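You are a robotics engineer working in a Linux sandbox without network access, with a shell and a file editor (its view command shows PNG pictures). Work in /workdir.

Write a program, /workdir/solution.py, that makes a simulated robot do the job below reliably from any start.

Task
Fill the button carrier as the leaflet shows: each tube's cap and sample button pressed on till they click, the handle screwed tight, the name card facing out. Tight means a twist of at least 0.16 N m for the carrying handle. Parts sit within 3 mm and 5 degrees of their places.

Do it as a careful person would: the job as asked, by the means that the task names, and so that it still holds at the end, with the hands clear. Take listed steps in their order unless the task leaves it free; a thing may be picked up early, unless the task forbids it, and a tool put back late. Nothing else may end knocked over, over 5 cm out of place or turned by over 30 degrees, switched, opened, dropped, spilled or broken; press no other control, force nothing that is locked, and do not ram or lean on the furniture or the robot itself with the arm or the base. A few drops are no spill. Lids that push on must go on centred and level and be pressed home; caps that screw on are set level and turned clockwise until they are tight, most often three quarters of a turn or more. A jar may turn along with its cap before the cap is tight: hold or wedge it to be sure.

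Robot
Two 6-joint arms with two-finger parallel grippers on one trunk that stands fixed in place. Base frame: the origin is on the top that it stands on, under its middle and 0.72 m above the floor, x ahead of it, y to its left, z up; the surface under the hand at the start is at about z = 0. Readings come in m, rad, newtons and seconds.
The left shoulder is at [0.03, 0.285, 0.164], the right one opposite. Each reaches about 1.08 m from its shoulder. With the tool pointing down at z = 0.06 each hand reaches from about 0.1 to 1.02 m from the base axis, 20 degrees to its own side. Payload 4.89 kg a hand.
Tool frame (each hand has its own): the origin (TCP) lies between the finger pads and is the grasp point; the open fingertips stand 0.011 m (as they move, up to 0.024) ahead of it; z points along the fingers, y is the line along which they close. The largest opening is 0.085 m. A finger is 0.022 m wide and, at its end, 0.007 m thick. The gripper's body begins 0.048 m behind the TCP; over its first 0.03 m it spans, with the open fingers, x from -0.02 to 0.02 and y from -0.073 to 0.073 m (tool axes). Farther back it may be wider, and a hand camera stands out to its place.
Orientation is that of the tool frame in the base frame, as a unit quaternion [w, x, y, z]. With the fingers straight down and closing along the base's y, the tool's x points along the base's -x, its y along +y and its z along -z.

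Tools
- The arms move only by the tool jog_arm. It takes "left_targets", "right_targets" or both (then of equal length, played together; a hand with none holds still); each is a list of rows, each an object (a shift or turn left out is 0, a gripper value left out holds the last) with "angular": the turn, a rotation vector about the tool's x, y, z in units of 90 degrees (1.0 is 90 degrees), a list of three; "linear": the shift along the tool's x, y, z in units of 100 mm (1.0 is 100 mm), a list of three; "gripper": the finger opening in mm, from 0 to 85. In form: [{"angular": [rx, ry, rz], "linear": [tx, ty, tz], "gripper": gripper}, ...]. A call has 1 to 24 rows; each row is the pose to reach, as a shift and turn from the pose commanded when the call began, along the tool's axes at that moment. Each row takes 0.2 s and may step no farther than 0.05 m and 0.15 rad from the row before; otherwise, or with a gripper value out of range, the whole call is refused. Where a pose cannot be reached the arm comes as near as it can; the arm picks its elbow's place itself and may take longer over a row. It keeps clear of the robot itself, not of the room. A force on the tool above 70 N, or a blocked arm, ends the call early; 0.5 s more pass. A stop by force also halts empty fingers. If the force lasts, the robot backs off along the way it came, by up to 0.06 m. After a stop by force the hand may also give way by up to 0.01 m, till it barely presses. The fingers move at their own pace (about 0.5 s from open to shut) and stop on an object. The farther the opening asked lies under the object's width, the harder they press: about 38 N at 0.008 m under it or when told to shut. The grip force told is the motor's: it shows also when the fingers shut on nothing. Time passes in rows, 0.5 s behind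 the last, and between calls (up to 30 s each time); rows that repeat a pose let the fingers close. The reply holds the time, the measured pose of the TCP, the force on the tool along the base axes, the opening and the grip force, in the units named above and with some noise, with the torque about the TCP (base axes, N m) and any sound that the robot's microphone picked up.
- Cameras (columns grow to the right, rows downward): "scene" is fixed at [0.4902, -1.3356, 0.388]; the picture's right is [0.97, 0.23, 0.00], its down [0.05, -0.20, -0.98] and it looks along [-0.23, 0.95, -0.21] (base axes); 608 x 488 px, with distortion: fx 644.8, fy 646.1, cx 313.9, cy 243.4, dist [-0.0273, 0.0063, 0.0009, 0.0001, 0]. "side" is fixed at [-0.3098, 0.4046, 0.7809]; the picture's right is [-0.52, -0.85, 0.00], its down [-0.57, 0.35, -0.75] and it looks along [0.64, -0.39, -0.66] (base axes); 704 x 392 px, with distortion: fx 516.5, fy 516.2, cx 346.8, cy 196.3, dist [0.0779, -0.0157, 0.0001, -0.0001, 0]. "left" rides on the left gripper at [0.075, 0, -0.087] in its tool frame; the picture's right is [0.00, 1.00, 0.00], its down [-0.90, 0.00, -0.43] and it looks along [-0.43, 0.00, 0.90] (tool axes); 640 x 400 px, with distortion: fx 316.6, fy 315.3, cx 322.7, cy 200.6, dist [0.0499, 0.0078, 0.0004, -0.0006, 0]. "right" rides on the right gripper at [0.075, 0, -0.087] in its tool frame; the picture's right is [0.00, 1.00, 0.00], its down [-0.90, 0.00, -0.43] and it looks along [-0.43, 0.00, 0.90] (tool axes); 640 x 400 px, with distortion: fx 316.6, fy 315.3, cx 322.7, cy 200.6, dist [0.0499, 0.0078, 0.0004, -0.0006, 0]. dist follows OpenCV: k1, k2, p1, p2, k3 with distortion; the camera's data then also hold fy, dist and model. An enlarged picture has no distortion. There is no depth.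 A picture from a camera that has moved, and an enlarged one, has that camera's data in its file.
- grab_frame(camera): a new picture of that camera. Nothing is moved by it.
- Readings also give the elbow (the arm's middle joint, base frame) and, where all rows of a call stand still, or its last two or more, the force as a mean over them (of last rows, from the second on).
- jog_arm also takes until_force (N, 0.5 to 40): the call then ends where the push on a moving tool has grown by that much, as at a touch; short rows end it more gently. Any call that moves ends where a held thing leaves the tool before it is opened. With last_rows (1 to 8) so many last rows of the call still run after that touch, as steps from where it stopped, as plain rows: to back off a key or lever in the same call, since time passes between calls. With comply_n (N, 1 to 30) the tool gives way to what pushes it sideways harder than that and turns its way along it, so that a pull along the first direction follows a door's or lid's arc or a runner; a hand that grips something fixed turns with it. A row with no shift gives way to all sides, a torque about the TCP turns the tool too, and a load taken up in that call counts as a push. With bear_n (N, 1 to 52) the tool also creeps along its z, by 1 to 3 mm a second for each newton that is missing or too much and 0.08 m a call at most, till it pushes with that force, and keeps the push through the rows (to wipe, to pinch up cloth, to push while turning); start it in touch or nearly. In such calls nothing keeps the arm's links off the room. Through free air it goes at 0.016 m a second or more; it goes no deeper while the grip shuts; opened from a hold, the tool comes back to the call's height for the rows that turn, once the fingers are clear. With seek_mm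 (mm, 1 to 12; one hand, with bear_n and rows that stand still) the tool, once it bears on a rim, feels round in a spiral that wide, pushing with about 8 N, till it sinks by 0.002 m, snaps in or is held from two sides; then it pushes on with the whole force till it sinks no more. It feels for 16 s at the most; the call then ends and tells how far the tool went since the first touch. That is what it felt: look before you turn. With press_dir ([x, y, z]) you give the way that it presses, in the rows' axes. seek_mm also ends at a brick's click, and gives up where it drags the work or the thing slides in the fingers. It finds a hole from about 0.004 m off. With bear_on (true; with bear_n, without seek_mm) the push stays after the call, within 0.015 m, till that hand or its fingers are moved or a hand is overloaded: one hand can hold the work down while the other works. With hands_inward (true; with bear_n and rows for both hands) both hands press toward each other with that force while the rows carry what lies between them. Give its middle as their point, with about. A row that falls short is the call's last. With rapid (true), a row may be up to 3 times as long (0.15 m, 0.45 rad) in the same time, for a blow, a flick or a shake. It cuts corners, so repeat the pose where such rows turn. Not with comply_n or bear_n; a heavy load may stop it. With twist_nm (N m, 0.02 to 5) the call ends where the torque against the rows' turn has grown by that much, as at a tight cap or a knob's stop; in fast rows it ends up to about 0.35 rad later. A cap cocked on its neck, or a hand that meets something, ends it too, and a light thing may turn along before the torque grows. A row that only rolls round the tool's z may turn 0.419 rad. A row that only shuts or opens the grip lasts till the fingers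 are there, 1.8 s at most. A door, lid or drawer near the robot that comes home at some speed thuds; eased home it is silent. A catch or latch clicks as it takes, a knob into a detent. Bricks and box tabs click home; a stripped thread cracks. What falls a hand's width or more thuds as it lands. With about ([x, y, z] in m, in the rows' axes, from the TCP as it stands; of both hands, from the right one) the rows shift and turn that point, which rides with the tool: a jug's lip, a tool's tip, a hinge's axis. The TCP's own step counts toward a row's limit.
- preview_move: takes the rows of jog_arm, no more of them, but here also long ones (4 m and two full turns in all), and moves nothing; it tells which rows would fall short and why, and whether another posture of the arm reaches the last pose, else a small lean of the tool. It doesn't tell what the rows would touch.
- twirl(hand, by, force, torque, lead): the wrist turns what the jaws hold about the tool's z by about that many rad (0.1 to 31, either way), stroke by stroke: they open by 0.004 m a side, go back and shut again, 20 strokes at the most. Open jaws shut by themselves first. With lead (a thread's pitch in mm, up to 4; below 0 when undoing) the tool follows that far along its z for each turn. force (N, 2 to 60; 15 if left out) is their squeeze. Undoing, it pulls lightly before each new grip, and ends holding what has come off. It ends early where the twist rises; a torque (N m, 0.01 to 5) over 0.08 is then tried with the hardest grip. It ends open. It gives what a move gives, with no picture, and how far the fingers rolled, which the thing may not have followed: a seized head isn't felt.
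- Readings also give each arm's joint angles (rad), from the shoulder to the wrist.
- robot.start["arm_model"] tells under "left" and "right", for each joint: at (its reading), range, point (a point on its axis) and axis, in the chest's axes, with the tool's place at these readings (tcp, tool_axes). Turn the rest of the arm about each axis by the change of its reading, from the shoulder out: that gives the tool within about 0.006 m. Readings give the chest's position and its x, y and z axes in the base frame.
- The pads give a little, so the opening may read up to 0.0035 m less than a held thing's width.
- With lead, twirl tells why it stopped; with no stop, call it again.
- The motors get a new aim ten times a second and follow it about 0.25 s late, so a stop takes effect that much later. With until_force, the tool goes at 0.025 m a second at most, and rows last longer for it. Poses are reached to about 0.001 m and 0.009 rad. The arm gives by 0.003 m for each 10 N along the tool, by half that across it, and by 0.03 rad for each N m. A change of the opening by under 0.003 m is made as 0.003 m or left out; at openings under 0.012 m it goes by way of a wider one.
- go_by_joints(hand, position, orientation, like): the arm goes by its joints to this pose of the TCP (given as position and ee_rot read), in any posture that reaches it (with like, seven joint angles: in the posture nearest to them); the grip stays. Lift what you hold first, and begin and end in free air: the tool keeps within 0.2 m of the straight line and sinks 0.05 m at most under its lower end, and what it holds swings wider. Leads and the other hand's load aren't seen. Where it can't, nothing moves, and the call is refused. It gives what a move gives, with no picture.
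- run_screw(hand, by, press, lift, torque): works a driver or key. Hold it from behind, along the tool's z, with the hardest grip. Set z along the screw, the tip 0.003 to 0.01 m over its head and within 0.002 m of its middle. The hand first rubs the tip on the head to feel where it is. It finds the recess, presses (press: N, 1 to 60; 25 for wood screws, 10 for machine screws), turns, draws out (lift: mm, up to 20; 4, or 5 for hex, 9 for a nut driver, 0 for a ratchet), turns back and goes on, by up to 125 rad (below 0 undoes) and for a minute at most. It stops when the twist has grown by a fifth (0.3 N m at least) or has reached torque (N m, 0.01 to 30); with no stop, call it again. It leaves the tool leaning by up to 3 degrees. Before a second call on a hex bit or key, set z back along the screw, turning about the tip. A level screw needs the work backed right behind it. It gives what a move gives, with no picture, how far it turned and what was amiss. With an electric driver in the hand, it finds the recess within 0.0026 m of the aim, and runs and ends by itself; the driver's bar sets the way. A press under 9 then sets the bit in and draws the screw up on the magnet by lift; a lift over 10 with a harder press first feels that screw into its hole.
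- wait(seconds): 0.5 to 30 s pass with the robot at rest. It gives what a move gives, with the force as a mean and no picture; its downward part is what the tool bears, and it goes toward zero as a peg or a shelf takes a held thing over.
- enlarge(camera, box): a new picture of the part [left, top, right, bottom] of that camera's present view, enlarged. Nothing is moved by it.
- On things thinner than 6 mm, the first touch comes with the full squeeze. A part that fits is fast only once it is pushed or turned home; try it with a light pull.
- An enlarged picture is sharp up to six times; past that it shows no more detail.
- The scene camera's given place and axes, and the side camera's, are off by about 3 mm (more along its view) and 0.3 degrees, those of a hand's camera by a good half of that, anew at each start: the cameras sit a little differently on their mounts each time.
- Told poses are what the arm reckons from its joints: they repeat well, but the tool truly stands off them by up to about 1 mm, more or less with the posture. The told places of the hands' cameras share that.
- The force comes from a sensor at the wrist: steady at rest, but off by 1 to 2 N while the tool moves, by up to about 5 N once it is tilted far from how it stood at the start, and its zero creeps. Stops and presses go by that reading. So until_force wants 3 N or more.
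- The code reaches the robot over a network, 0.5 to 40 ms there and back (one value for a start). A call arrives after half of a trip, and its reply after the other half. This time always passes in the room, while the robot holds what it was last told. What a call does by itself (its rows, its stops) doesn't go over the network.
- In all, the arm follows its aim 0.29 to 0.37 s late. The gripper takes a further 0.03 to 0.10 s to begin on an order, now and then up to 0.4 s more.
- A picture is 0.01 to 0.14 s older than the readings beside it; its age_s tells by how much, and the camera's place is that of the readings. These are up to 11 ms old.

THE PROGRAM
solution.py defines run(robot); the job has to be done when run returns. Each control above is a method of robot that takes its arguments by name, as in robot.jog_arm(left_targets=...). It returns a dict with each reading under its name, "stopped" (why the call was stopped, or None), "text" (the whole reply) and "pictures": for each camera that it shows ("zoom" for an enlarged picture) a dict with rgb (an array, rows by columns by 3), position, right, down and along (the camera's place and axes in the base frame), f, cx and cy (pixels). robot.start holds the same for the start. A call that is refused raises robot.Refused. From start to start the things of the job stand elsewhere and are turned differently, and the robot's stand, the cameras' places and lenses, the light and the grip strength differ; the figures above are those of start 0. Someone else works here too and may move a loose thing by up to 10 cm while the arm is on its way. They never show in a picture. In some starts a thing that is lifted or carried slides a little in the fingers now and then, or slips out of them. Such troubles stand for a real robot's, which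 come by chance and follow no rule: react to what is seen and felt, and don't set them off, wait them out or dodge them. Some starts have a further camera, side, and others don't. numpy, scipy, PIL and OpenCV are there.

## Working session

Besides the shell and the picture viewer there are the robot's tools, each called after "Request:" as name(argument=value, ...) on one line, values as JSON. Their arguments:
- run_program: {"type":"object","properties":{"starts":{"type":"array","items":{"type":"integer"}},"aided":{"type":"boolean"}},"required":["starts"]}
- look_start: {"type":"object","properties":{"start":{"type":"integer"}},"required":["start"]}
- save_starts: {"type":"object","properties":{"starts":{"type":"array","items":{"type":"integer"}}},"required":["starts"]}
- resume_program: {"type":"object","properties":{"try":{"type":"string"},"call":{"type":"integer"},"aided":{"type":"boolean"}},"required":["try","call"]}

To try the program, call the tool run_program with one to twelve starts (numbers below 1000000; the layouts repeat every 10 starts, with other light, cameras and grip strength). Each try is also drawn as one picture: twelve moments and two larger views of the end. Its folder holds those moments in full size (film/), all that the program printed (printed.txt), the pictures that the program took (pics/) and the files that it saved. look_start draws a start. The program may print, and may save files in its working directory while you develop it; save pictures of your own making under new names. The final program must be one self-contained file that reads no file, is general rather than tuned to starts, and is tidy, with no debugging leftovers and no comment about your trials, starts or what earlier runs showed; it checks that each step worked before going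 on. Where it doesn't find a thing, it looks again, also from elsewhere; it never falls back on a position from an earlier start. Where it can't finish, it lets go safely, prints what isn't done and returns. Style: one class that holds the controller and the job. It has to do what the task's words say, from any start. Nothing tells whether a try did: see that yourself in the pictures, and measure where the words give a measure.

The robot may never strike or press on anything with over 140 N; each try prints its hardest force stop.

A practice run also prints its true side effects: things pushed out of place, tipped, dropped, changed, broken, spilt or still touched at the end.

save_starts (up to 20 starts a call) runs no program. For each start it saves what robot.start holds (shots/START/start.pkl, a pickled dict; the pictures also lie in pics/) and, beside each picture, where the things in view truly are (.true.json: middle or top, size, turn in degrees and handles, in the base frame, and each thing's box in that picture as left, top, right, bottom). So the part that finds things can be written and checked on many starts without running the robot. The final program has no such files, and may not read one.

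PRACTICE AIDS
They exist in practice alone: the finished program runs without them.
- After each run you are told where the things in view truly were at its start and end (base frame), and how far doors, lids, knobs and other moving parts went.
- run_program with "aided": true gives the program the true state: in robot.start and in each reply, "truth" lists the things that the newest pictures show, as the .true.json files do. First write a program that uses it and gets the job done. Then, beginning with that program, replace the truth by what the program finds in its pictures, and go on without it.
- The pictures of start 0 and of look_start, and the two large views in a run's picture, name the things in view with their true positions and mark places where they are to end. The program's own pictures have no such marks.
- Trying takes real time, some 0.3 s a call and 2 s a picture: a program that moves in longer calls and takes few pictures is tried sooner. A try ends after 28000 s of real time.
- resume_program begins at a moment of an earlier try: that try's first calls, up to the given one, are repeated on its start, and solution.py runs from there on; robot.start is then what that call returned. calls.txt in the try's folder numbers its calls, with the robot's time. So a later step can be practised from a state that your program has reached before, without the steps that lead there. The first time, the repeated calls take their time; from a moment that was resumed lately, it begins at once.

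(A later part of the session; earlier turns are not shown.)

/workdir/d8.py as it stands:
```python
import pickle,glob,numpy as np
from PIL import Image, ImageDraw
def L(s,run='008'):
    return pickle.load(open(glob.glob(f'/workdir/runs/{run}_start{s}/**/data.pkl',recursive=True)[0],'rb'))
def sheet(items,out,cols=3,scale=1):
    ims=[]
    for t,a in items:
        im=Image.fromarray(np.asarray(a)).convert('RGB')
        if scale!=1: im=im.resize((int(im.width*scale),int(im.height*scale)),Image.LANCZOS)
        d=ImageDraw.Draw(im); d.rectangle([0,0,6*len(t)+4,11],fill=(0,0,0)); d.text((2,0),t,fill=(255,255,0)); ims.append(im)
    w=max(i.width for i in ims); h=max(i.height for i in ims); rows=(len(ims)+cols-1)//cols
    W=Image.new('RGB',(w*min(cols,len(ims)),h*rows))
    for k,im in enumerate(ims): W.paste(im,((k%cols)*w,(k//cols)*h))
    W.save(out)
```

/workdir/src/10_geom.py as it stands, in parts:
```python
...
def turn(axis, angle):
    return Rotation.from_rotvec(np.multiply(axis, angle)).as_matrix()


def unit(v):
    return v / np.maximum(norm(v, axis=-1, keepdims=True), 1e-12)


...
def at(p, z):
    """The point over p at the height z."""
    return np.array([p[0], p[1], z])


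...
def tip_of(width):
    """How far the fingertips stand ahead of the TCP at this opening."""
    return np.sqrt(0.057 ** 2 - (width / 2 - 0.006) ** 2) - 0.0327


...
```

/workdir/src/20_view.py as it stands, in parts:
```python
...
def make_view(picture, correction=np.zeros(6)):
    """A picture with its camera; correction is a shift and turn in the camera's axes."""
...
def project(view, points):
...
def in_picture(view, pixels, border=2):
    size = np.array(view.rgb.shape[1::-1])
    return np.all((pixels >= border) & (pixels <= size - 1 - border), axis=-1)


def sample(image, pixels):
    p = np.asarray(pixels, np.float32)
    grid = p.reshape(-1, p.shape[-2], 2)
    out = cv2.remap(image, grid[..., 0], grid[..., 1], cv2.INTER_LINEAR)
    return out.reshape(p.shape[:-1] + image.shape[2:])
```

View /workdir/v/a.png

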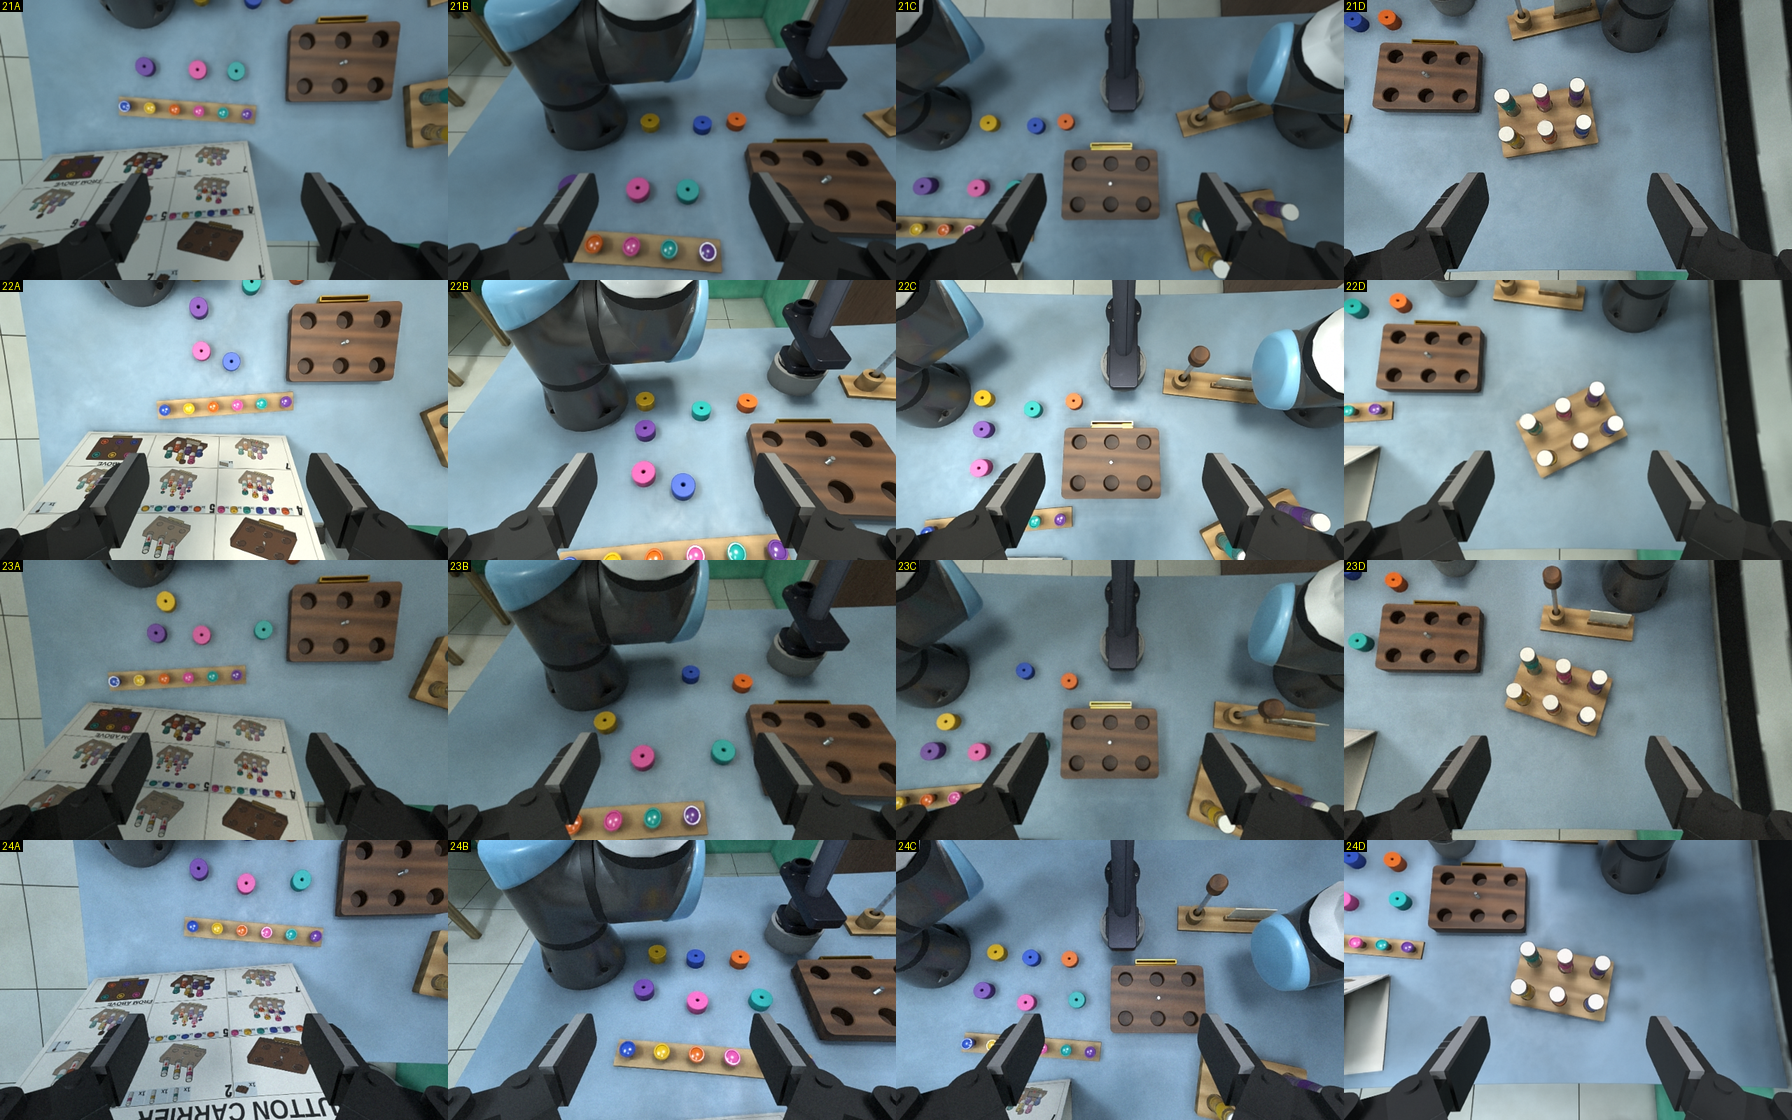

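View /workdir/v/b.png

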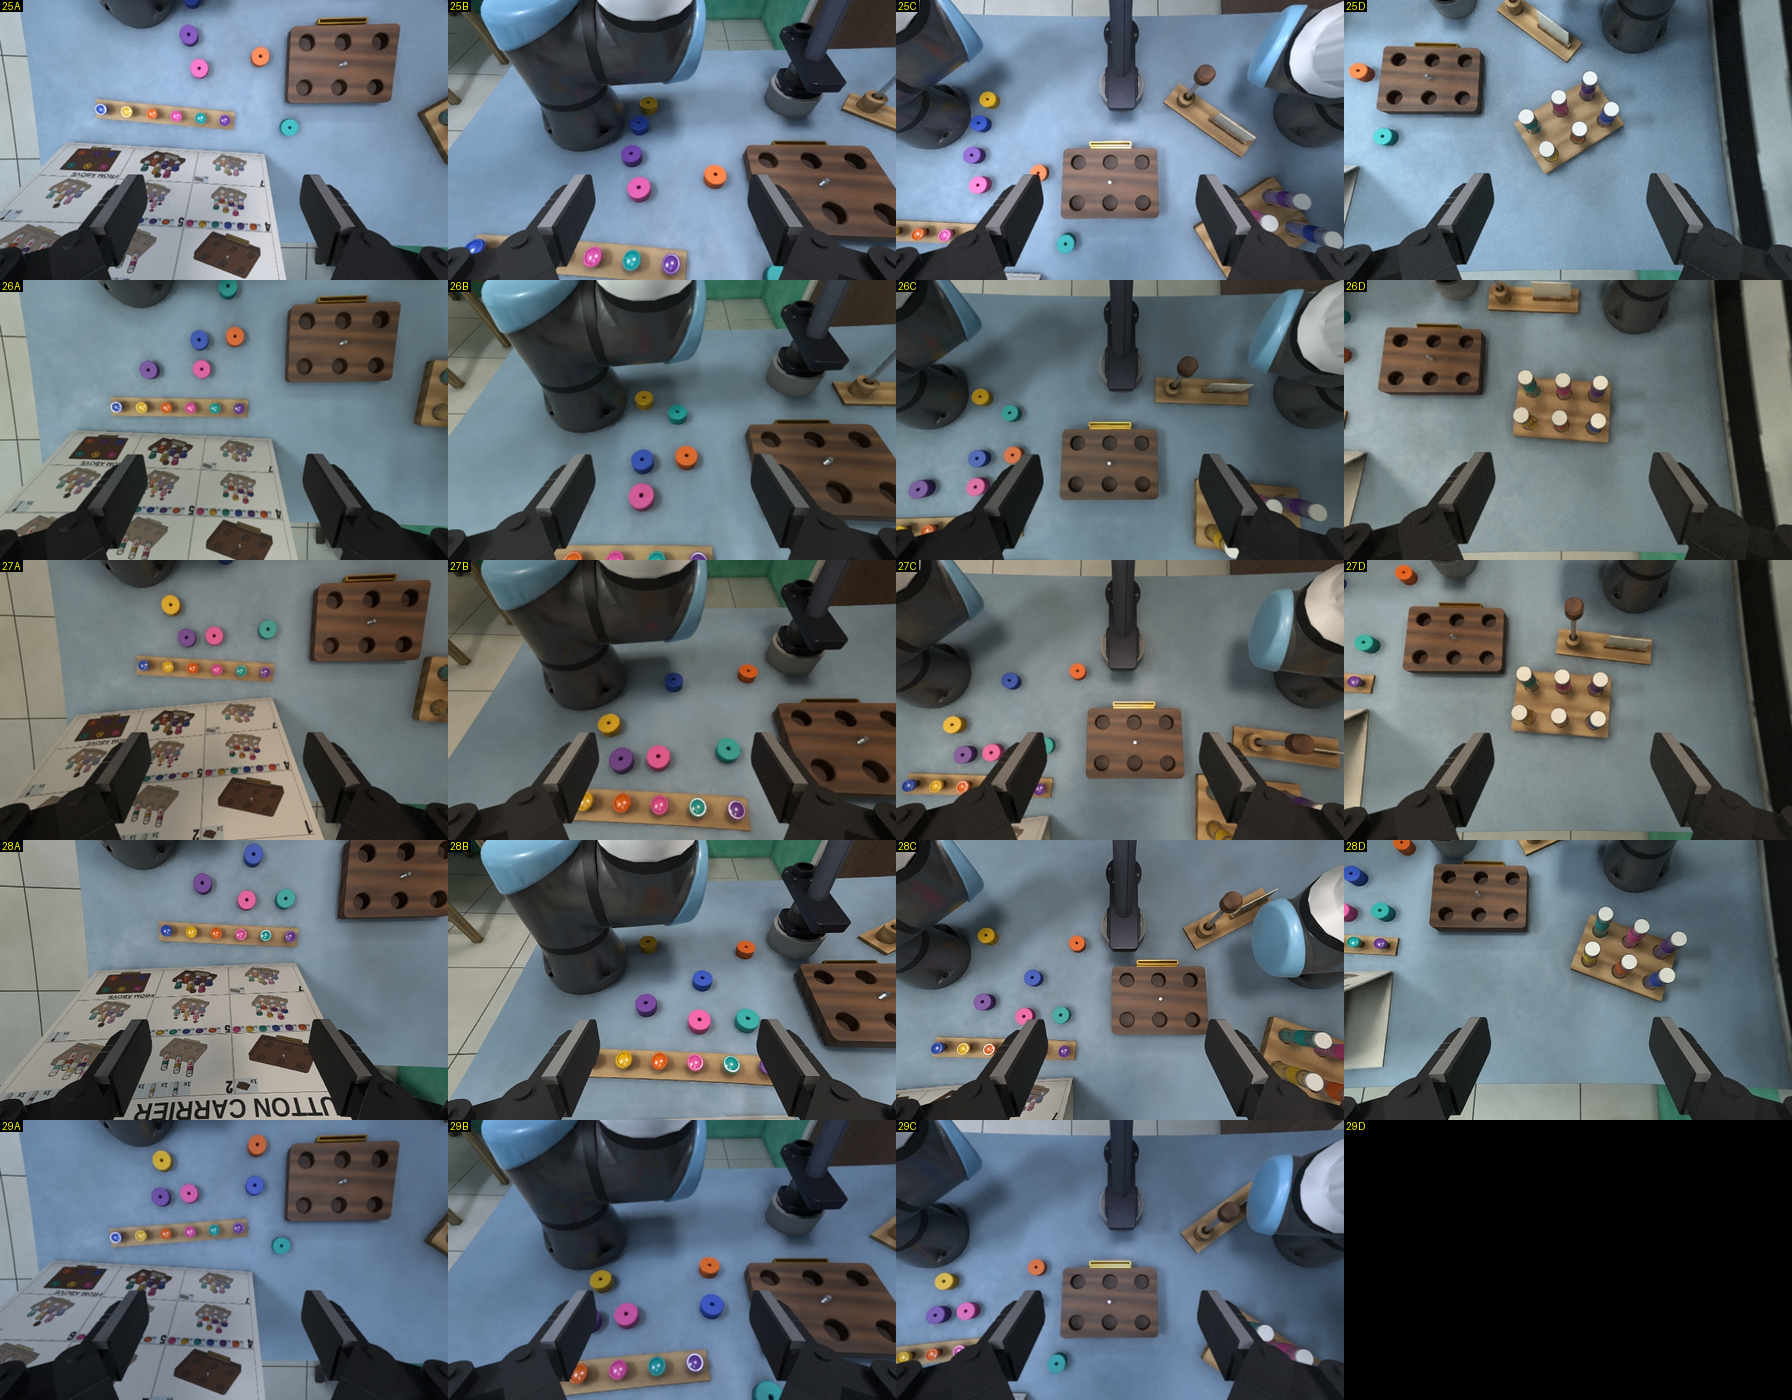

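```bash
cd /workdir; cat > lib.py <<'E'
import glob
_src=''.join(open(f).read() for f in sorted(glob.glob('/workdir/src/*.py')))
exec(compile(_src,'all','exec'))
E
cat > t3.py <<'E'
from lib import *; from d8 import *
np.set_printoptions(precision=3,suppress=True,linewidth=170)
d=L(20); 
for n,t in d['T'].items(): print(n,{k:v for k,v in t.items() if k not in('name','box','boxes')})
def tablecol(rgb):
    p=rgb[::4,::4].reshape(-1,3).astype(float)+1
    c=np.log(p[:,[0,2]]/p[:,[1]]); ok=(p[:,1]>50)&(c[:,1]-c[:,0]>0.1)
    return np.median(p[ok],0)
S={}
for s in range(20,30):
    d=L(s)
    print(s,[tablecol(d['D'][k]['pic']['rgb']) for k in 'ACD' if k in d['D']])
    for k,e in d['D'].items():
        v=make_view(e['pic']); tc=tablecol(v.rgb)
        for n,t in d['T'].items():
            if not(k in 'AC' or k==n) or 'tube' in n or 'card' in n: continue
            r=0.012 if 'cap' in n else 0.006; z=0.019 if 'cap' in n else 0.024
            a=np.linspace(0,6.28,20); P=at(t['centre'],z)+r*np.c_[np.cos(a),np.sin(a),0*a]
            uv=project(v,P)
            if not in_picture(v,uv).all() or uv[:,1].max()>245: continue
            c=np.median(sample(v.rgb,uv),0)
            w=c/tc*[110,140,160]
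            h=cv2.cvtColor(np.float32([[c/255,w/255]]),cv2.COLOR_RGB2HSV)[0]
            S.setdefault(n,[]).append(h.ravel())
for n,a in S.items():
    a=np.array(a); print(n,len(a),'\n',np.percentile(a,[0,10,50,90,100],axis=0).T[[0,1,3,4,5]].round(2).tolist())
E
python3 t3.py
```

```text
pink button tube {'centre': [0.281, 0.287, 0.053], 'size': [0.029, 0.029, 0.095], 'yaw': -105.0, 'tilt': 0, 'foot_top_z': [0.005, 0.1]}
yellow button tube {'centre': [0.33, 0.203, 0.053], 'size': [0.029, 0.029, 0.095], 'yaw': -105.0, 'tilt': 0, 'foot_top_z': [0.005, 0.1]}
teal button tube {'centre': [0.263, 0.221, 0.053], 'size': [0.029, 0.029, 0.095], 'yaw': -105.0, 'tilt': 0, 'foot_top_z': [0.005, 0.1]}
blue button tube {'centre': [0.366, 0.334, 0.053], 'size': [0.029, 0.029, 0.095], 'yaw': -105.0, 'tilt': 0, 'foot_top_z': [0.005, 0.1]}
purple button tube {'centre': [0.299, 0.353, 0.053], 'size': [0.029, 0.029, 0.095], 'yaw': -105.0, 'tilt': 0, 'foot_top_z': [0.005, 0.1]}
orange button tube {'centre': [0.348, 0.269, 0.053], 'size': [0.029, 0.029, 0.095], 'yaw': -105.0, 'tilt': 0, 'foot_top_z': [0.005, 0.1]}
name card {'centre': [0.099, 0.274, 0.033], 'size': [0.084, 0.002, 0.05], 'yaw': -98.0, 'tilt': 0, 'foot_top_z': [0.008, 0.058]}
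pink cap {'centre': [0.224, -0.29, 0.01], 'size': [0.037, 0.037, 0.019], 'yaw': 165.0, 'tilt': 0, 'foot_top_z': [0.0, 0.019]}
pink sample button {'centre': [0.302, -0.296, 0.018], 'size': [0.023, 0.023, 0.013], 'yaw': -177.0, 'tilt': 0, 'foot_top_z': [0.011, 0.024]}
yellow cap {'centre': [0.168, -0.373, 0.01], 'size': [0.037, 0.037, 0.019], 'yaw': -160.0, 'tilt': 0, 'foot_top_z': [0.0, 0.019]}
yellow sample button {'centre': [0.308, -0.396, 0.018], 'size': [0.023, 0.023, 0.013], 'yaw': -177.0, 'tilt': 0, 'foot_top_z': [0.011, 0.024]}
teal cap {'centre': [0.232, -0.169, 0.01], 'size': [0.037, 0.037, 0.019], 'yaw': -173.0, 'tilt': 0, 'foot_top_z': [0.0, 0.019]}
teal sample button {'centre': [0.299, -0.247, 0.018], 'size': [0.023, 0.023, 0.013], 'yaw': -177.0, 'tilt': 0, 'foot_top_z': [0.011, 0.024]}
blue cap {'centre': [0.092, -0.276, 0.01], 'size': [0.037, 0.037, 0.019], 'yaw': 170.0, 'tilt': 0, 'foot_top_z': [0.0, 0.019]}
blue sample button {'centre': [0.31, -0.446, 0.018], 'size': [0.023, 0.023, 0.013], 'yaw': -177.0, 'tilt': 0, 'foot_top_z': [0.011, 0.024]}
purple cap {'centre': [0.238, -0.352, 0.01], 'size': [0.037, 0.037, 0.019], 'yaw': -180.0, 'tilt': 0, 'foot_top_z': [0.0, 0.019]}
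20 [array([116., 146., 158.]), array([109., 134., 146.]), array([108., 134., 143.])]
21 [array([111., 142., 158.]), array([ 89., 112., 127.]), array([126., 150., 163.])]
22 [array([163., 195., 209.]), array([146., 174., 185.]), array([145., 171., 180.])]
23 [array([108., 132., 141.]), array([105., 128., 137.]), array([132., 153., 160.])]
24 [array([138., 172., 187.]), array([111., 141., 165.]), array([120., 147., 169.])]
25 [array([137., 164., 193.]), array([125., 151., 178.]), array([131., 158., 176.])]
26 [array([117., 142., 154.]), array([ 91., 111., 122.]), array([117., 133., 135.])]
27 [array([113., 125., 128.]), array([107., 120., 125.]), array([105., 119., 121.])]
28 [array([115., 133., 146.]), array([113., 129., 142.]), array([115., 138., 149.])]
29 [array([108., 135., 161.]), array([ 97., 121., 151.])]
pink cap 11 
 [[315.29, 317.33, 324.93, 332.86, 338.85], [0.4, 0.47, 0.51, 0.54, 0.56], [299.84, 310.85, 321.39, 323.48, 323.69], [0.36, 0.46, 0.49, 0.51, 0.52], [0.68, 0.73, 0.81, 0.84, 0.94]]
pink sample button 15 
 [[317.91, 318.28, 325.05, 336.13, 339.52], [0.44, 0.53, 0.57, 0.61, 0.66], [310.05, 315.5, 322.87, 324.78, 326.65], [0.43, 0.49, 0.56, 0.61, 0.61], [0.66, 0.7, 0.73, 0.76, 0.78]]
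yellow cap 17 
 [[41.11, 41.68, 46.94, 47.76, 48.73], [0.58, 0.68, 0.78, 0.82, 0.85], [47.78, 48.02, 48.77, 50.22, 52.76], [0.61, 0.65, 0.72, 0.8, 0.83], [0.6, 0.74, 0.83, 0.94, 0.96]]
yellow sample button 16 
 [[41.65, 43.46, 47.26, 48.92, 54.95], [0.54, 0.63, 0.77, 0.86, 0.88], [46.47, 47.7, 48.7, 51.04, 59.86], [0.55, 0.6, 0.73, 0.86, 0.87], [0.67, 0.69, 0.77, 0.8, 0.8]]
teal cap 11 
 [[167.2, 172.94, 175.93, 184.29, 187.71], [0.5, 0.54, 0.58, 0.63, 0.67], [179.2, 179.77, 181.26, 184.19, 187.43], [0.55, 0.55, 0.59, 0.65, 0.66], [0.64, 0.65, 0.66, 0.76, 0.77]]
teal sample button 13 
 [[169.88, 174.24, 175.8, 183.59, 186.03], [0.48, 0.62, 0.7, 0.8, 0.82], [178.83, 179.57, 180.48, 182.18, 187.35], [0.53, 0.63, 0.7, 0.79, 0.83], [0.48, 0.56, 0.57, 0.65, 0.69]]
blue sample button 16 
 [[223.67, 224.2, 225.5, 228.73, 230.14], [0.49, 0.51, 0.66, 0.75, 0.78], [223.9, 224.28, 225.2, 227.14, 228.43], [0.51, 0.54, 0.72, 0.77, 0.79], [0.58, 0.63, 0.68, 0.73, 0.77]]
purple cap 14 
 [[258.35, 259.35, 266.84, 273.71, 285.82], [0.4, 0.41, 0.46, 0.51, 0.52], [257.48, 258.26, 260.38, 262.78, 263.22], [0.43, 0.44, 0.48, 0.5, 0.53], [0.61, 0.62, 0.64, 0.75, 0.77]]
blue cap 11 
 [[224.3, 224.53, 226.11, 228.59, 228.86], [0.49, 0.57, 0.62, 0.67, 0.7], [224.52, 224.63, 225.06, 226.49, 227.5], [0.55, 0.61, 0.66, 0.68, 0.71], [0.71, 0.72, 0.79, 0.85, 0.86]]
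```

```bash
cd /workdir; python3 -c "
from d8 import *
import cv2
D=L(23)['D']
k=[k for k in D if 'tube' in k][0]; b=[k for k in D if 'sample' in k][0]
sheet([(k,D[k]['pic']['rgb']) for k in (k,'knob','card','calleft3')]+[(k,L(22)['D'][k]['pic']['rgb']) for k in ('blue sample button','leaf')],'v/a.png',2,1.3)
"
```

```text
(no output)
```

View /workdir/v/a.png

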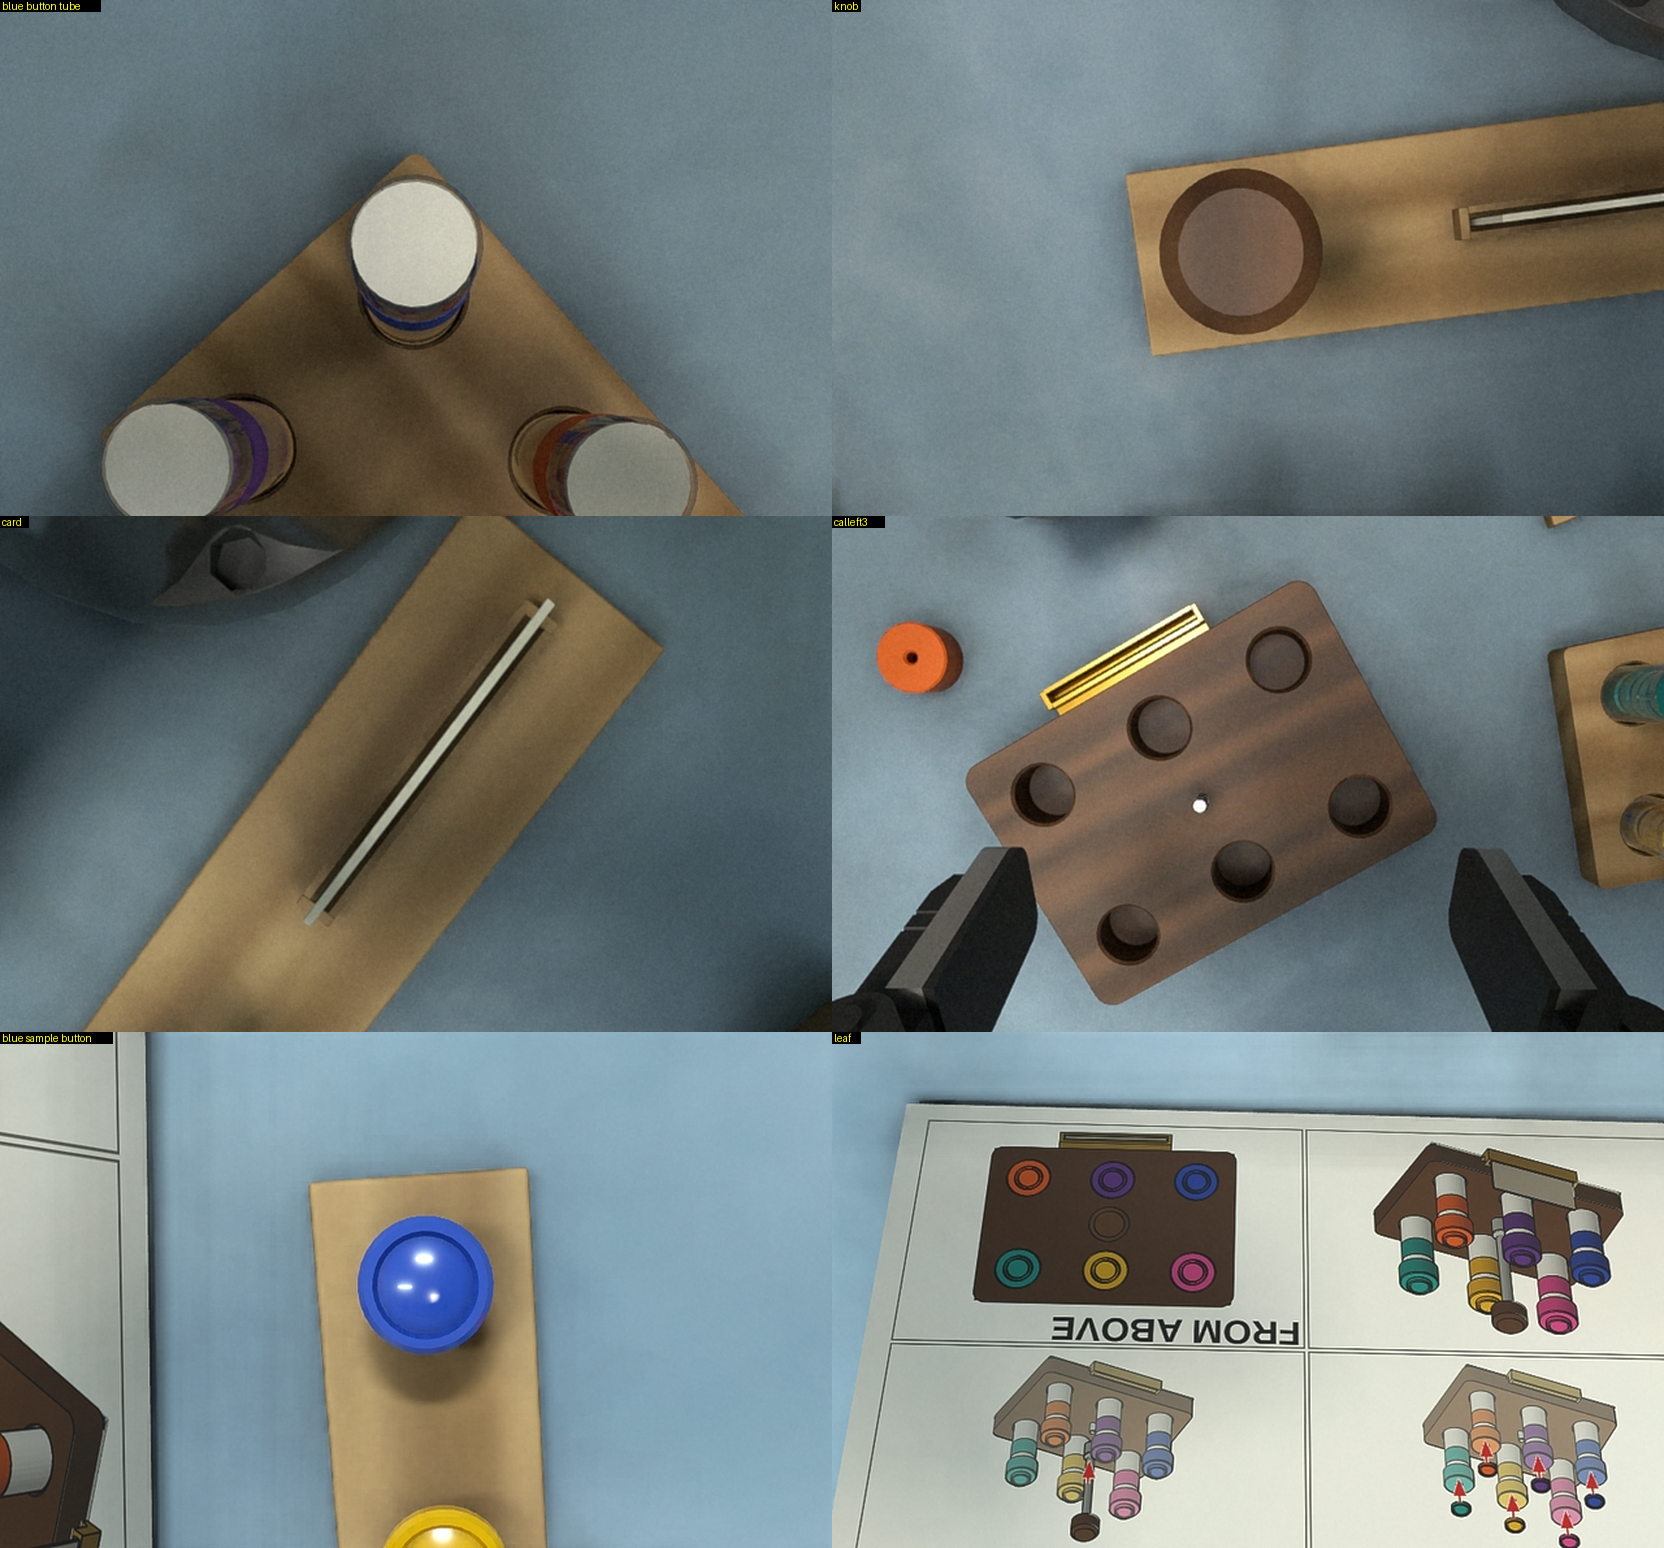

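```bash
cd /workdir; cat > src/20_view.py <<'E'

# ---------------------------------------------------------------- pictures

TABLE_TINT = np.array([0.79, 1.0, 1.14])
HUES = {"pink": 321, "purple": 261, "blue": 226, "teal": 181, "yellow": 50, "orange": 20}


def white_balance(rgb):
    """Gains that give the table, which fills most of the picture, its usual tint."""
    pixels = np.asarray(rgb, float)[::4, ::4].reshape(-1, 3) + 1
    bluish = pixels[(pixels[:, 1] > 50) & (pixels[:, 2] > 1.08 * pixels[:, 0])]
    return TABLE_TINT / np.median(bluish / bluish[:, 1:2], axis=0)


def make_view(picture, gains=np.ones(3)):
    """A picture with its camera as told."""
    rgb = cv2.GaussianBlur(np.float32(np.asarray(picture["rgb"]) * gains / 255), (0, 0), 0.7)
    lens = np.array([[picture["f"], 0, picture["cx"]], [0, picture.get("fy", picture["f"]), picture["cy"]], [0, 0, 1]])
    return SimpleNamespace(rgb=rgb, lens=lens, dist=np.array(picture.get("dist", np.zeros(5)), float),
                           eye=np.array(picture["position"], float),
                           axes=np.array([picture["right"], picture["down"], picture["along"]], float).T)


def corrected(view, correction):
    """The view with its camera shifted and turned in its own axes."""
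    return SimpleNamespace(**dict(vars(view), eye=view.eye + view.axes @ correction[:3], axes=view.axes @ turn(correction[3:], 1)))


def project(view, points):
    c = (np.asarray(points, float) - view.eye) @ view.axes
    x, y = np.moveaxis(c[..., :2] / np.maximum(c[..., 2:], 1e-3), -1, 0)
    k1, k2, p1, p2, k3 = view.dist
    r2 = np.minimum(x * x + y * y, 3)
    radial = 1 + r2 * (k1 + r2 * (k2 + r2 * k3))
    u = x * radial + 2 * p1 * x * y + p2 * (r2 + 2 * x * x)
    v = y * radial + 2 * p2 * x * y + p1 * (r2 + 2 * y * y)
    return np.stack([u, v], -1) * np.diag(view.lens)[:2] + view.lens[:2, 2]


def in_picture(view, points, border=2):
    pixels, size = project(view, points), np.array(view.rgb.shape[1::-1])
    return np.all((pixels >= border) & (pixels <= size - 1 - border), axis=-1)


def sample(view, points):
    """The colours that the view shows at these points; black outside the picture."""
    pixels = np.float32(np.clip(project(view, points), -9, 9999))
    grid = pixels.reshape(-1, pixels.shape[-2], 2)
    return cv2.remap(view.rgb, grid[..., 0], grid[..., 1], cv2.INTER_LINEAR).reshape(pixels.shape[:-1] + (3,))


def grid_on(centre, half, step, axes=np.eye(3)):
    """Points of a plane, rows along its first axis and columns along its second."""
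    a, b = (np.arange(-h, h + step / 2, step) for h in np.broadcast_to(half, 2))
    return centre + a[:, None, None] * axes[:, 0] + b[:, None] * axes[:, 1]


def hsv(rgb):
    return np.moveaxis(cv2.cvtColor(rgb.reshape(-1, 1, 3), cv2.COLOR_RGB2HSV).reshape(rgb.shape), -1, 0)


def hue_near(hue, middle, spread):
    return np.abs((hue - middle + 180) % 360 - 180) < spread


def is_coloured(rgb, colour):
    hue, saturation, value = hsv(rgb)
    spread, least = {"pink": (28, 0.25), "purple": (20, 0.28), "blue": (13, 0.42), "teal": (13, 0.42),
                     "yellow": (10, 0.45), "orange": (9, 0.56)}[colour]
    return hue_near(hue, HUES[colour], spread) & (saturation > least) & (value > 0.1)


def is_table(rgb):
    hue, saturation, value = hsv(rgb)
    return hue_near(hue, 204, 16) & (saturation > 0.18) & (saturation < 0.46) & (value > 0.2)


def is_light_wood(rgb):
    hue, saturation, value = hsv(rgb)
    return hue_near(hue, 35, 9) & (saturation > 0.22) & (saturation < 0.66) & (value > 0.15)


def is_dark_wood(rgb):
    hue, saturation, value = hsv(rgb)
    return hue_near(hue, 2, 26) & (saturation > 0.1) & (saturation < 0.66) & (value > 0.1) & (value < 0.8)


def is_white(rgb):
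    hue, saturation, value = hsv(rgb)
    return (saturation < 0.17) & (value > 0.42)


def warmth(rgb):
    return (rgb[..., 0] - rgb[..., 2]) / (rgb[..., 0] + rgb[..., 2] + 0.05)


def lightness(rgb):
    return np.sqrt(rgb.min(-1))


def likeness(rgb):
    """For profiles that run from inside a thing to outside: how like the inside each colour is."""
    root = np.sqrt(rgb + 0.01)
    bright = root.mean(-1, keepdims=True)
    shade = np.concatenate([root / bright, 0.3 * np.log(bright)], -1)
    return -norm(shade - np.median(shade[:, 0], axis=0), axis=-1)


# ---------------------------------------------------------------- fitting outlines

def find_edges(view, outline, feature, reach):
    """For each point of an outline: the plane through the camera in which the feature falls most steeply, and a weight."""
    points, outward, tangent = outline
    across = unit(np.cross(points - view.eye, tangent))
    across *= np.sign((across * outward).sum(1))[:, None]
    steps = np.linspace(-reach, reach, 33)
    lines = points[:, None] + across[:, None] * steps[:, None]
    fall = -np.gradient(feature(np.mean([sample(view, lines + s * tangent[:, None]) for s in (-0.0004, 0, 0.0004)], 0)), axis=1)
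    peak = fall.argmax(1)
    top = fall.max(1, keepdims=True)
    share = np.maximum(fall - 0.5 * top, 0) * (np.abs(np.arange(33) - peak[:, None]) < 9) + 1e-12
    found = points + across * (share @ steps / share.sum(1))[:, None]
    seen = in_picture(view, lines).all(1) & (peak > 0) & (peak < 32)
    weight = seen * np.clip(top[:, 0] / max(0.6 * np.percentile(top, 75), 1e-6), 0, 1) ** 2
    return unit(np.cross(found - view.eye, tangent)) @ view.axes, weight


def fit_outlines(scene, guess, feature, reaches, pull=0.0):
    """Fits scene(values) -> [(view, outline), ...] to the pictures; gives the values and the share of edges that agree."""
    values = guess = np.asarray(guess, float)
    for reach in reaches:
        edges = [find_edges(view, outline, feature, reach) for view, outline in scene(values)]
        weights = np.concatenate([weight for _, weight in edges])

        def misses(v):
            return np.concatenate([((outline[0] - view.eye) @ view.axes * planes).sum(1)
                                   for (view, outline), (planes, _) in zip(scene(v), edges)])

        values = least_squares(lambda v: np.r_[misses(v) * weights, (v - guess) * pull], values,
                               loss="cauchy", f_scale=max(reach / 8, 0.0002), x_scale=0.001, gtol=None, max_nfev=15).x
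    return values, np.mean((np.abs(misses(values)) < 0.0006) & (weights > 0.2))


def wall_outline(view, rim, outward, depth, up=Z):
    """The outline of upright walls: their rim where they face away from the camera, else their foot."""
    facing = ((view.eye - rim) * outward).sum(1) > 0
    return rim - depth * facing[:, None] * up, outward, np.cross(up, outward)


def round_outline(view, centre, radius, depth=0.0, axes=np.eye(3)):
    angles = np.linspace(0, 2 * np.pi, 60, endpoint=False)
    outward = np.c_[np.cos(angles), np.sin(angles)] @ axes[:, :2].T
    return wall_outline(view, centre + radius * outward, outward, depth, axes[:, 2])


def box_outline(view, centre, yaw, half, depth, runs):
    """The outline of a box; runs gives for its +x, +y, -x and -y side where along it the points lie."""
    axes = turn(Z, yaw)
    sides = zip((X, Y, -X, -Y), (Y, X, Y, X), runs)
    rim, outward = np.array([(out * np.r_[half, 0] + s * along, out) for out, along, run in sides for s in run]).transpose(1, 0, 2)
    return wall_outline(view, centre + rim @ axes.T, outward @ axes.T, depth)
E
cat > t4.py <<'E'
from lib import *; from d8 import *
import time
np.set_printoptions(precision=2,suppress=True,linewidth=170)
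def carrier_outline(view,p,dims):
    l=np.linspace(-0.085,0.085,28); s=np.linspace(-0.058,0.058,20)
    return box_outline(view,np.array([p[0],p[1],dims[2]]),p[2],dims[:2],dims[2],(l,s,l[np.abs(l)>0.055],s))
def coarse(v):
    G=grid_on(np.array([0.2,0.03,0.028]),0.25,0.002); m=is_dark_wood(sample(v,G)).astype('uint8')
    m=cv2.morphologyEx(m,cv2.MORPH_OPEN,np.ones((3,3))); m=cv2.morphologyEx(m,cv2.MORPH_CLOSE,np.ones((7,7)))
    n,lab,st,_=cv2.connectedComponentsWithStats(m); k=1+st[1:,4].argmax()
    (x,y),(a,b),ang=cv2.minAreaRect(np.float32(G[lab==k][:,:2]*1000))
    if a>b: ang+=90;a,b=b,a
    return np.array([x/1000,y/1000,np.radians((ang+90)%180-90)]),(a,b)
for s in range(20,30):
    D=L(s)['D']; g={h:white_balance(D[k]['pic']['rgb']) for h,k in (('right','C'),('left','D')) if k in D}
    g.setdefault('left',np.ones(3))
    v=make_view(D['C']['pic'],g['right']); p,ab=coarse(v); print(s,p*[1e3,1e3,57.3],np.array(ab))
    for h in ('right','left'):
        V=[make_view(e['pic'],g[h]) for k,e in D.items() if k.startswith('cal'+h)]
        if not V: continue
        t=time.time()
        def scene(x):
            W=[corrected(v,x[3:9]) for v in V]
            return [(w,carrier_outline(w,x[:3],x[9:])) for w in W]
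        x,q=fit_outlines(scene,np.r_[p,np.zeros(6),0.072,0.1,0.028],warmth,(0.008,0.004,0.002),pull=np.r_[0,0,0,.1,.1,.1,.06,.06,.06,0,0,0])
        print('   ',h[0],x[:3]*[1e3,1e3,57.3],x[3:6]*1e3,x[6:9]*57.3,x[9:]*1e3,round(q,2),round(time.time()-t,1))
E
python3 t4.py
```

```text
20 [207. -27.   0.] [138. 194.]
    r [208.78 -24.66  -0.49] [-0.19 -0.86  0.29] [-0.24  0.27  0.31] [71.61 99.6  28.68] 0.88 0.5
    l [209.62 -25.42  -0.19] [1.22 1.   1.03] [-0.07 -0.14 -0.05] [71.6  99.64 28.96] 0.89 0.4
21 [209. -25.   0.] [138. 194.]
    r [210.62 -25.16  -0.32] [-0.03  0.49 -2.55] [0.11 0.06 0.51] [71.67 99.6  28.16] 0.89 0.5
    l [209.94 -25.88  -0.22] [1.15 0.98 3.8 ] [-0.05  0.07  0.  ] [71.8  99.86 27.83] 0.89 0.4
22 [194.63  34.81  -4.09] [41.04 52.44]
    r [199.04  28.84  -3.88] [-3.02 19.57  1.07] [3.19 0.02 2.96] [66.03 92.26 43.11] 0.26 0.9
    l [201.8   27.27  -2.19] [-0.36  0.68 36.81] [ 0.    0.08 -0.01] [56.36 81.73 32.56] 0.22 0.9
23 [207. -24.   0.] [138. 196.]
    r [209.35 -24.77  -0.39] [-2.35  0.71 -0.71] [-0.08  0.19  0.3 ] [71.88 99.94 28.16] 0.88 0.4
    l [209.8  -24.74  -0.17] [ 1.27 -0.68 -0.61] [-0.06  0.05 -0.07] [ 71.93 100.01  28.71] 0.89 0.5
24 [158.  73.   0.] [140. 194.]
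    r [159.65  74.42  -0.02] [ 0.18 -1.66 -0.  ] [-0.36  0.17  0.05] [ 72.08 100.11  26.69] 0.92 0.5
    l [159.55  75.    -0.07] [ 0.74 -0.6   0.63] [0.01 0.12 0.04] [71.92 99.83 28.52] 0.92 0.4
25 [210.01 -26.97   0.82] [138.61 195.69]
    r [210.79 -24.83   0.16] [ 0.21 -0.58 -0.29] [-0.03  0.29  0.03] [71.62 99.6  27.58] 0.89 0.4
    l [209.77 -25.77   0.25] [ 0.18  0.5  -1.38] [ 0.04 -0.09 -0.01] [71.68 99.74 28.56] 0.89 0.4
26 [210. -26.   0.] [140. 196.]
    r [209.64 -25.64  -0.46] [-0.63 -0.11  2.32] [0.08 0.27 0.62] [71.76 99.69 27.07] 0.89 0.4
    l [210.18 -25.15  -0.02] [-0.34  1.3   0.11] [ 0.2  -0.22  0.02] [71.71 99.71 28.33] 0.88 0.4
27 [208.  24.   0.] [140. 196.]
    r [210.17  25.4    0.32] [-0.96 -0.64 -2.34] [-0.3   0.2  -0.18] [ 72.15 100.34  28.06] 0.89 0.4
    l [210.05  24.23   0.01] [-1.12 -0.31  1.95] [-0.12 -0.01  0.12] [ 72.13 100.2   26.68] 0.89 0.4
28 [162.  78.   0.] [140. 196.]
    r [159.85  75.92   0.15] [-2.64 -3.31  2.47] [-0.02  0.17 -0.03] [ 72.32 100.48  26.63] 0.93 0.5
29 [206. -26.   0.] [140. 196.]
    r [209.39 -24.72  -0.32] [-0.48  2.19 -1.7 ] [0.   0.3  0.36] [71.61 99.6  29.27] 0.89 0.5
    l [209.93 -25.08  -0.04] [ 0.26 -0.71 -0.28] [0.07 0.03 0.12] [71.64 99.7  29.07] 0.9 0.5
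```

```bash
cd /workdir; cat > t5.py <<'E'
from lib import *; from d8 import *
np.set_printoptions(precision=2,suppress=True,linewidth=170)
def finger_outline(tcp,axes,width,d=(0,0,0)):
    half,tip,side=width/2+d[0],tip_of(width)+d[1],0.011+d[2]
    rows=[]
    for s in (-1,1):
        rows+=[((x,s*half,tip),Z,X) for x in np.linspace(-0.008,0.008,10)]
        rows+=[((-side,s*half,tip-z),-X,Z) for z in np.linspace(0.003,0.02,10)]
        rows+=[((side,s*(half+y),tip),Z,Y) for y in np.linspace(0.002,0.005,5)]
    p,o,t=np.array(rows).transpose(1,0,2)@axes.T
    return tcp+p,o,t
def carrier_outline(view,p,grow=0):
    l=np.linspace(-0.085,0.085,28); s=np.linspace(-0.058,0.058,20)
    return box_outline(view,np.array([p[0],p[1],0.028]),p[2],np.array([0.072,0.1])+grow,0.028,(l,s,l[np.abs(l)>0.055],s))
C={0:(210,-25),4:(160,75),8:(160,75),7:(210,25)}
ims=[]
for s in range(20,30):
    D=L(s)['D']; g={h:white_balance(D[k]['pic']['rgb']) for h,k in (('right','C'),('left','D')) if k in D}
    g.setdefault('left',np.ones(3))
    p=np.r_[C.get(s%10,C[0]),0]/1000
    for h in ('right','left'):
        E=[e for k,e in D.items() if k.startswith('cal'+h)]
        V=[make_view(e['pic'],g[h]) for e in E]
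        if not V: continue
        def scene(x):
            W=[corrected(v,x[3:9]) for v in V]
            return [(w,carrier_outline(w,x[:3])) for w in W]
        x,q=fit_outlines(scene,np.r_[p,np.zeros(6)],warmth,(0.008,0.004,0.002),pull=np.r_[0,0,0,.1,.1,.1,.06,.06,.06])
        tcp,axes=E[0]['pose']; w=corrected(V[0],x[3:]); P=tcp+axes[:,2]*0.02
        eq=((P-V[0].eye)@V[0].axes-(P-w.eye)@w.axes)
        out=[]
        for e,v in list(zip(E,V))[:3]:
            def sc(y):
                return [(corrected(v,np.r_[y,0,0,0]),finger_outline(*e['pose'],0.085))]
            y,qq=fit_outlines(sc,np.zeros(3),lambda c:-np.sqrt(c.max(-1)),(0.005,0.002,0.0015))
            out.append(f'{y*1e3} {qq:.2f}')
        print(s,h[0],x[:3]*[1e3,1e3,57.3],eq*1e3,'|',*out)
        if s in (23,24) :
            im=cv2.resize(E[1]['pic']['rgb'],None,fx=4,fy=4,interpolation=cv2.INTER_CUBIC)
            v=V[1]; e=E[1]; y,qq=fit_outlines(sc,np.zeros(3),lambda c:-np.sqrt(c.max(-1)),(0.005,0.002,0.0015))
            for u in project(sc(y)[0][0],sc(y)[0][1][0]): cv2.circle(im,tuple(int(k) for k in (u+.5)*4),2,(255,0,0),-1)
            ims.append((f'{s}{h}',im[950:1550,400:1000]))
sheet(ims,'v/a.png',4,0.7)
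E
python3 t5.py
```

```text
20 r [208.75 -24.73  -0.5 ] [ 0.24 -0.64 -0.3 ] | [1.23 0.76 0.72] 0.76 [0.75 0.25 0.92] 0.80 [ 0.45 -0.14  0.7 ] 0.76
20 l [209.56 -25.48  -0.15] [0.83 0.64 0.77] | [0.77 1.36 0.74] 0.80 [ 0.93 -1.07 -0.19] 0.58 [0.83 1.04 0.99] 0.70
21 r [210.63 -25.25  -0.33] [-0.03  0.27 -3.38] | [-0.11  0.51 -2.82] 0.72 [ 0.76 -2.04 -4.34] 0.58 [ 0.67  1.23 -2.53] 0.76
21 l [209.91 -25.89  -0.23] [1.22 1.3  3.15] | [1.76 1.97 3.26] 0.80 [1.66 1.6  3.22] 0.78 [0.69 1.09 2.88] 0.76
22 r [209.13 -24.57  -0.07] [-1.42  0.91  2.17] | [-0.85  1.79  2.46] 0.74 [-1.14  1.45  2.27] 0.80 [-1.06  0.95  2.15] 0.80
22 l [210.35 -24.83   0.07] [-0.34  2.05 -0.91] | [-0.62  2.2  -0.77] 0.80 [-1.1   2.45 -0.67] 0.80 [-0.68  2.73  0.13] 0.74
23 r [209.32 -24.78  -0.42] [-2.09  0.83 -0.84] | [-1.24  2.   -0.08] 0.74 [-1.95  1.51 -0.34] 0.80 [-1.79  0.86 -0.46] 0.80
23 l [209.73 -24.74  -0.15] [ 1.41 -1.04 -0.02] | [ 1.1  -0.14 -0.37] 0.80 [ 1.03 -0.56 -0.02] 0.80 [1.26 0.12 0.59] 0.76
24 r [159.71  74.42  -0.  ] [ 0.55  0.2  -1.03] | [ 0.94  0.17 -0.87] 0.80 [ 1.31  0.78 -0.73] 0.80 [ 0.28 -1.   -1.54] 0.60
24 l [159.55  74.99  -0.05] [ 1.   -0.98  0.73] | [ 0.86 -0.23  1.68] 0.80 [1.34 0.03 1.55] 0.80 [ 1.36 -2.86  0.21] 0.46
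25 r [210.76 -24.91   0.13] [ 0.86  0.   -1.67] | [ 0.93 -0.4  -1.62] 0.74 [ 1.89 -2.34 -2.37] 0.60 [ 1.69  0.85 -1.16] 0.80
25 l [209.7  -25.79   0.2 ] [-0.2   0.15 -1.7 ] | [-0.4   1.45 -1.27] 0.80 [ 0.35  1.01 -1.42] 0.80 [-0.21  0.33 -1.15] 0.74
26 r [209.67 -25.7   -0.45] [-0.17  0.57  0.82] | [1.   0.56 1.34] 0.74 [0.87 1.22 1.57] 0.80 [-0.01  0.84  1.25] 0.78
26 l [210.15 -25.24  -0.04] [-0.93  0.71 -0.33] | [-1.41  1.15 -0.13] 0.80 [-1.24  1.73  0.47] 0.80 [-0.69  1.5   0.32] 0.74
27 r [210.09  25.31   0.34] [-0.43 -0.13 -1.67] | [-0.92  1.15 -1.33] 0.80 [-0.34  0.85 -1.63] 0.76 [ 0.05  1.39 -1.76] 0.74
27 l [210.1   24.17  -0.03] [-1.24  0.83  1.21] | [-0.76  1.77  1.91] 0.72 [-0.83  1.14  1.82] 0.80 [-1.7   1.01  1.7 ] 0.80
28 r [159.86  75.9    0.16] [-2.2  -2.36  2.37] | [-2.89 -1.62  2.42] 0.80 [-2.62 -2.27  2.2 ] 0.80 [-1.93 -2.25  2.17] 0.78
29 r [209.33 -24.81  -0.37] [-0.    1.43 -1.71] | [ 0.73  2.42 -0.87] 0.72 [ 0.07  2.19 -0.94] 0.80 [ 0.5   1.64 -1.21] 0.80
29 l [209.83 -25.14  -0.02] [ 0.13 -1.49 -0.21] | [ 0.11 -1.03  0.02] 0.80 [-0.14 -0.78  0.51] 0.80 [ 0.22 -0.62  0.72] 0.76
```

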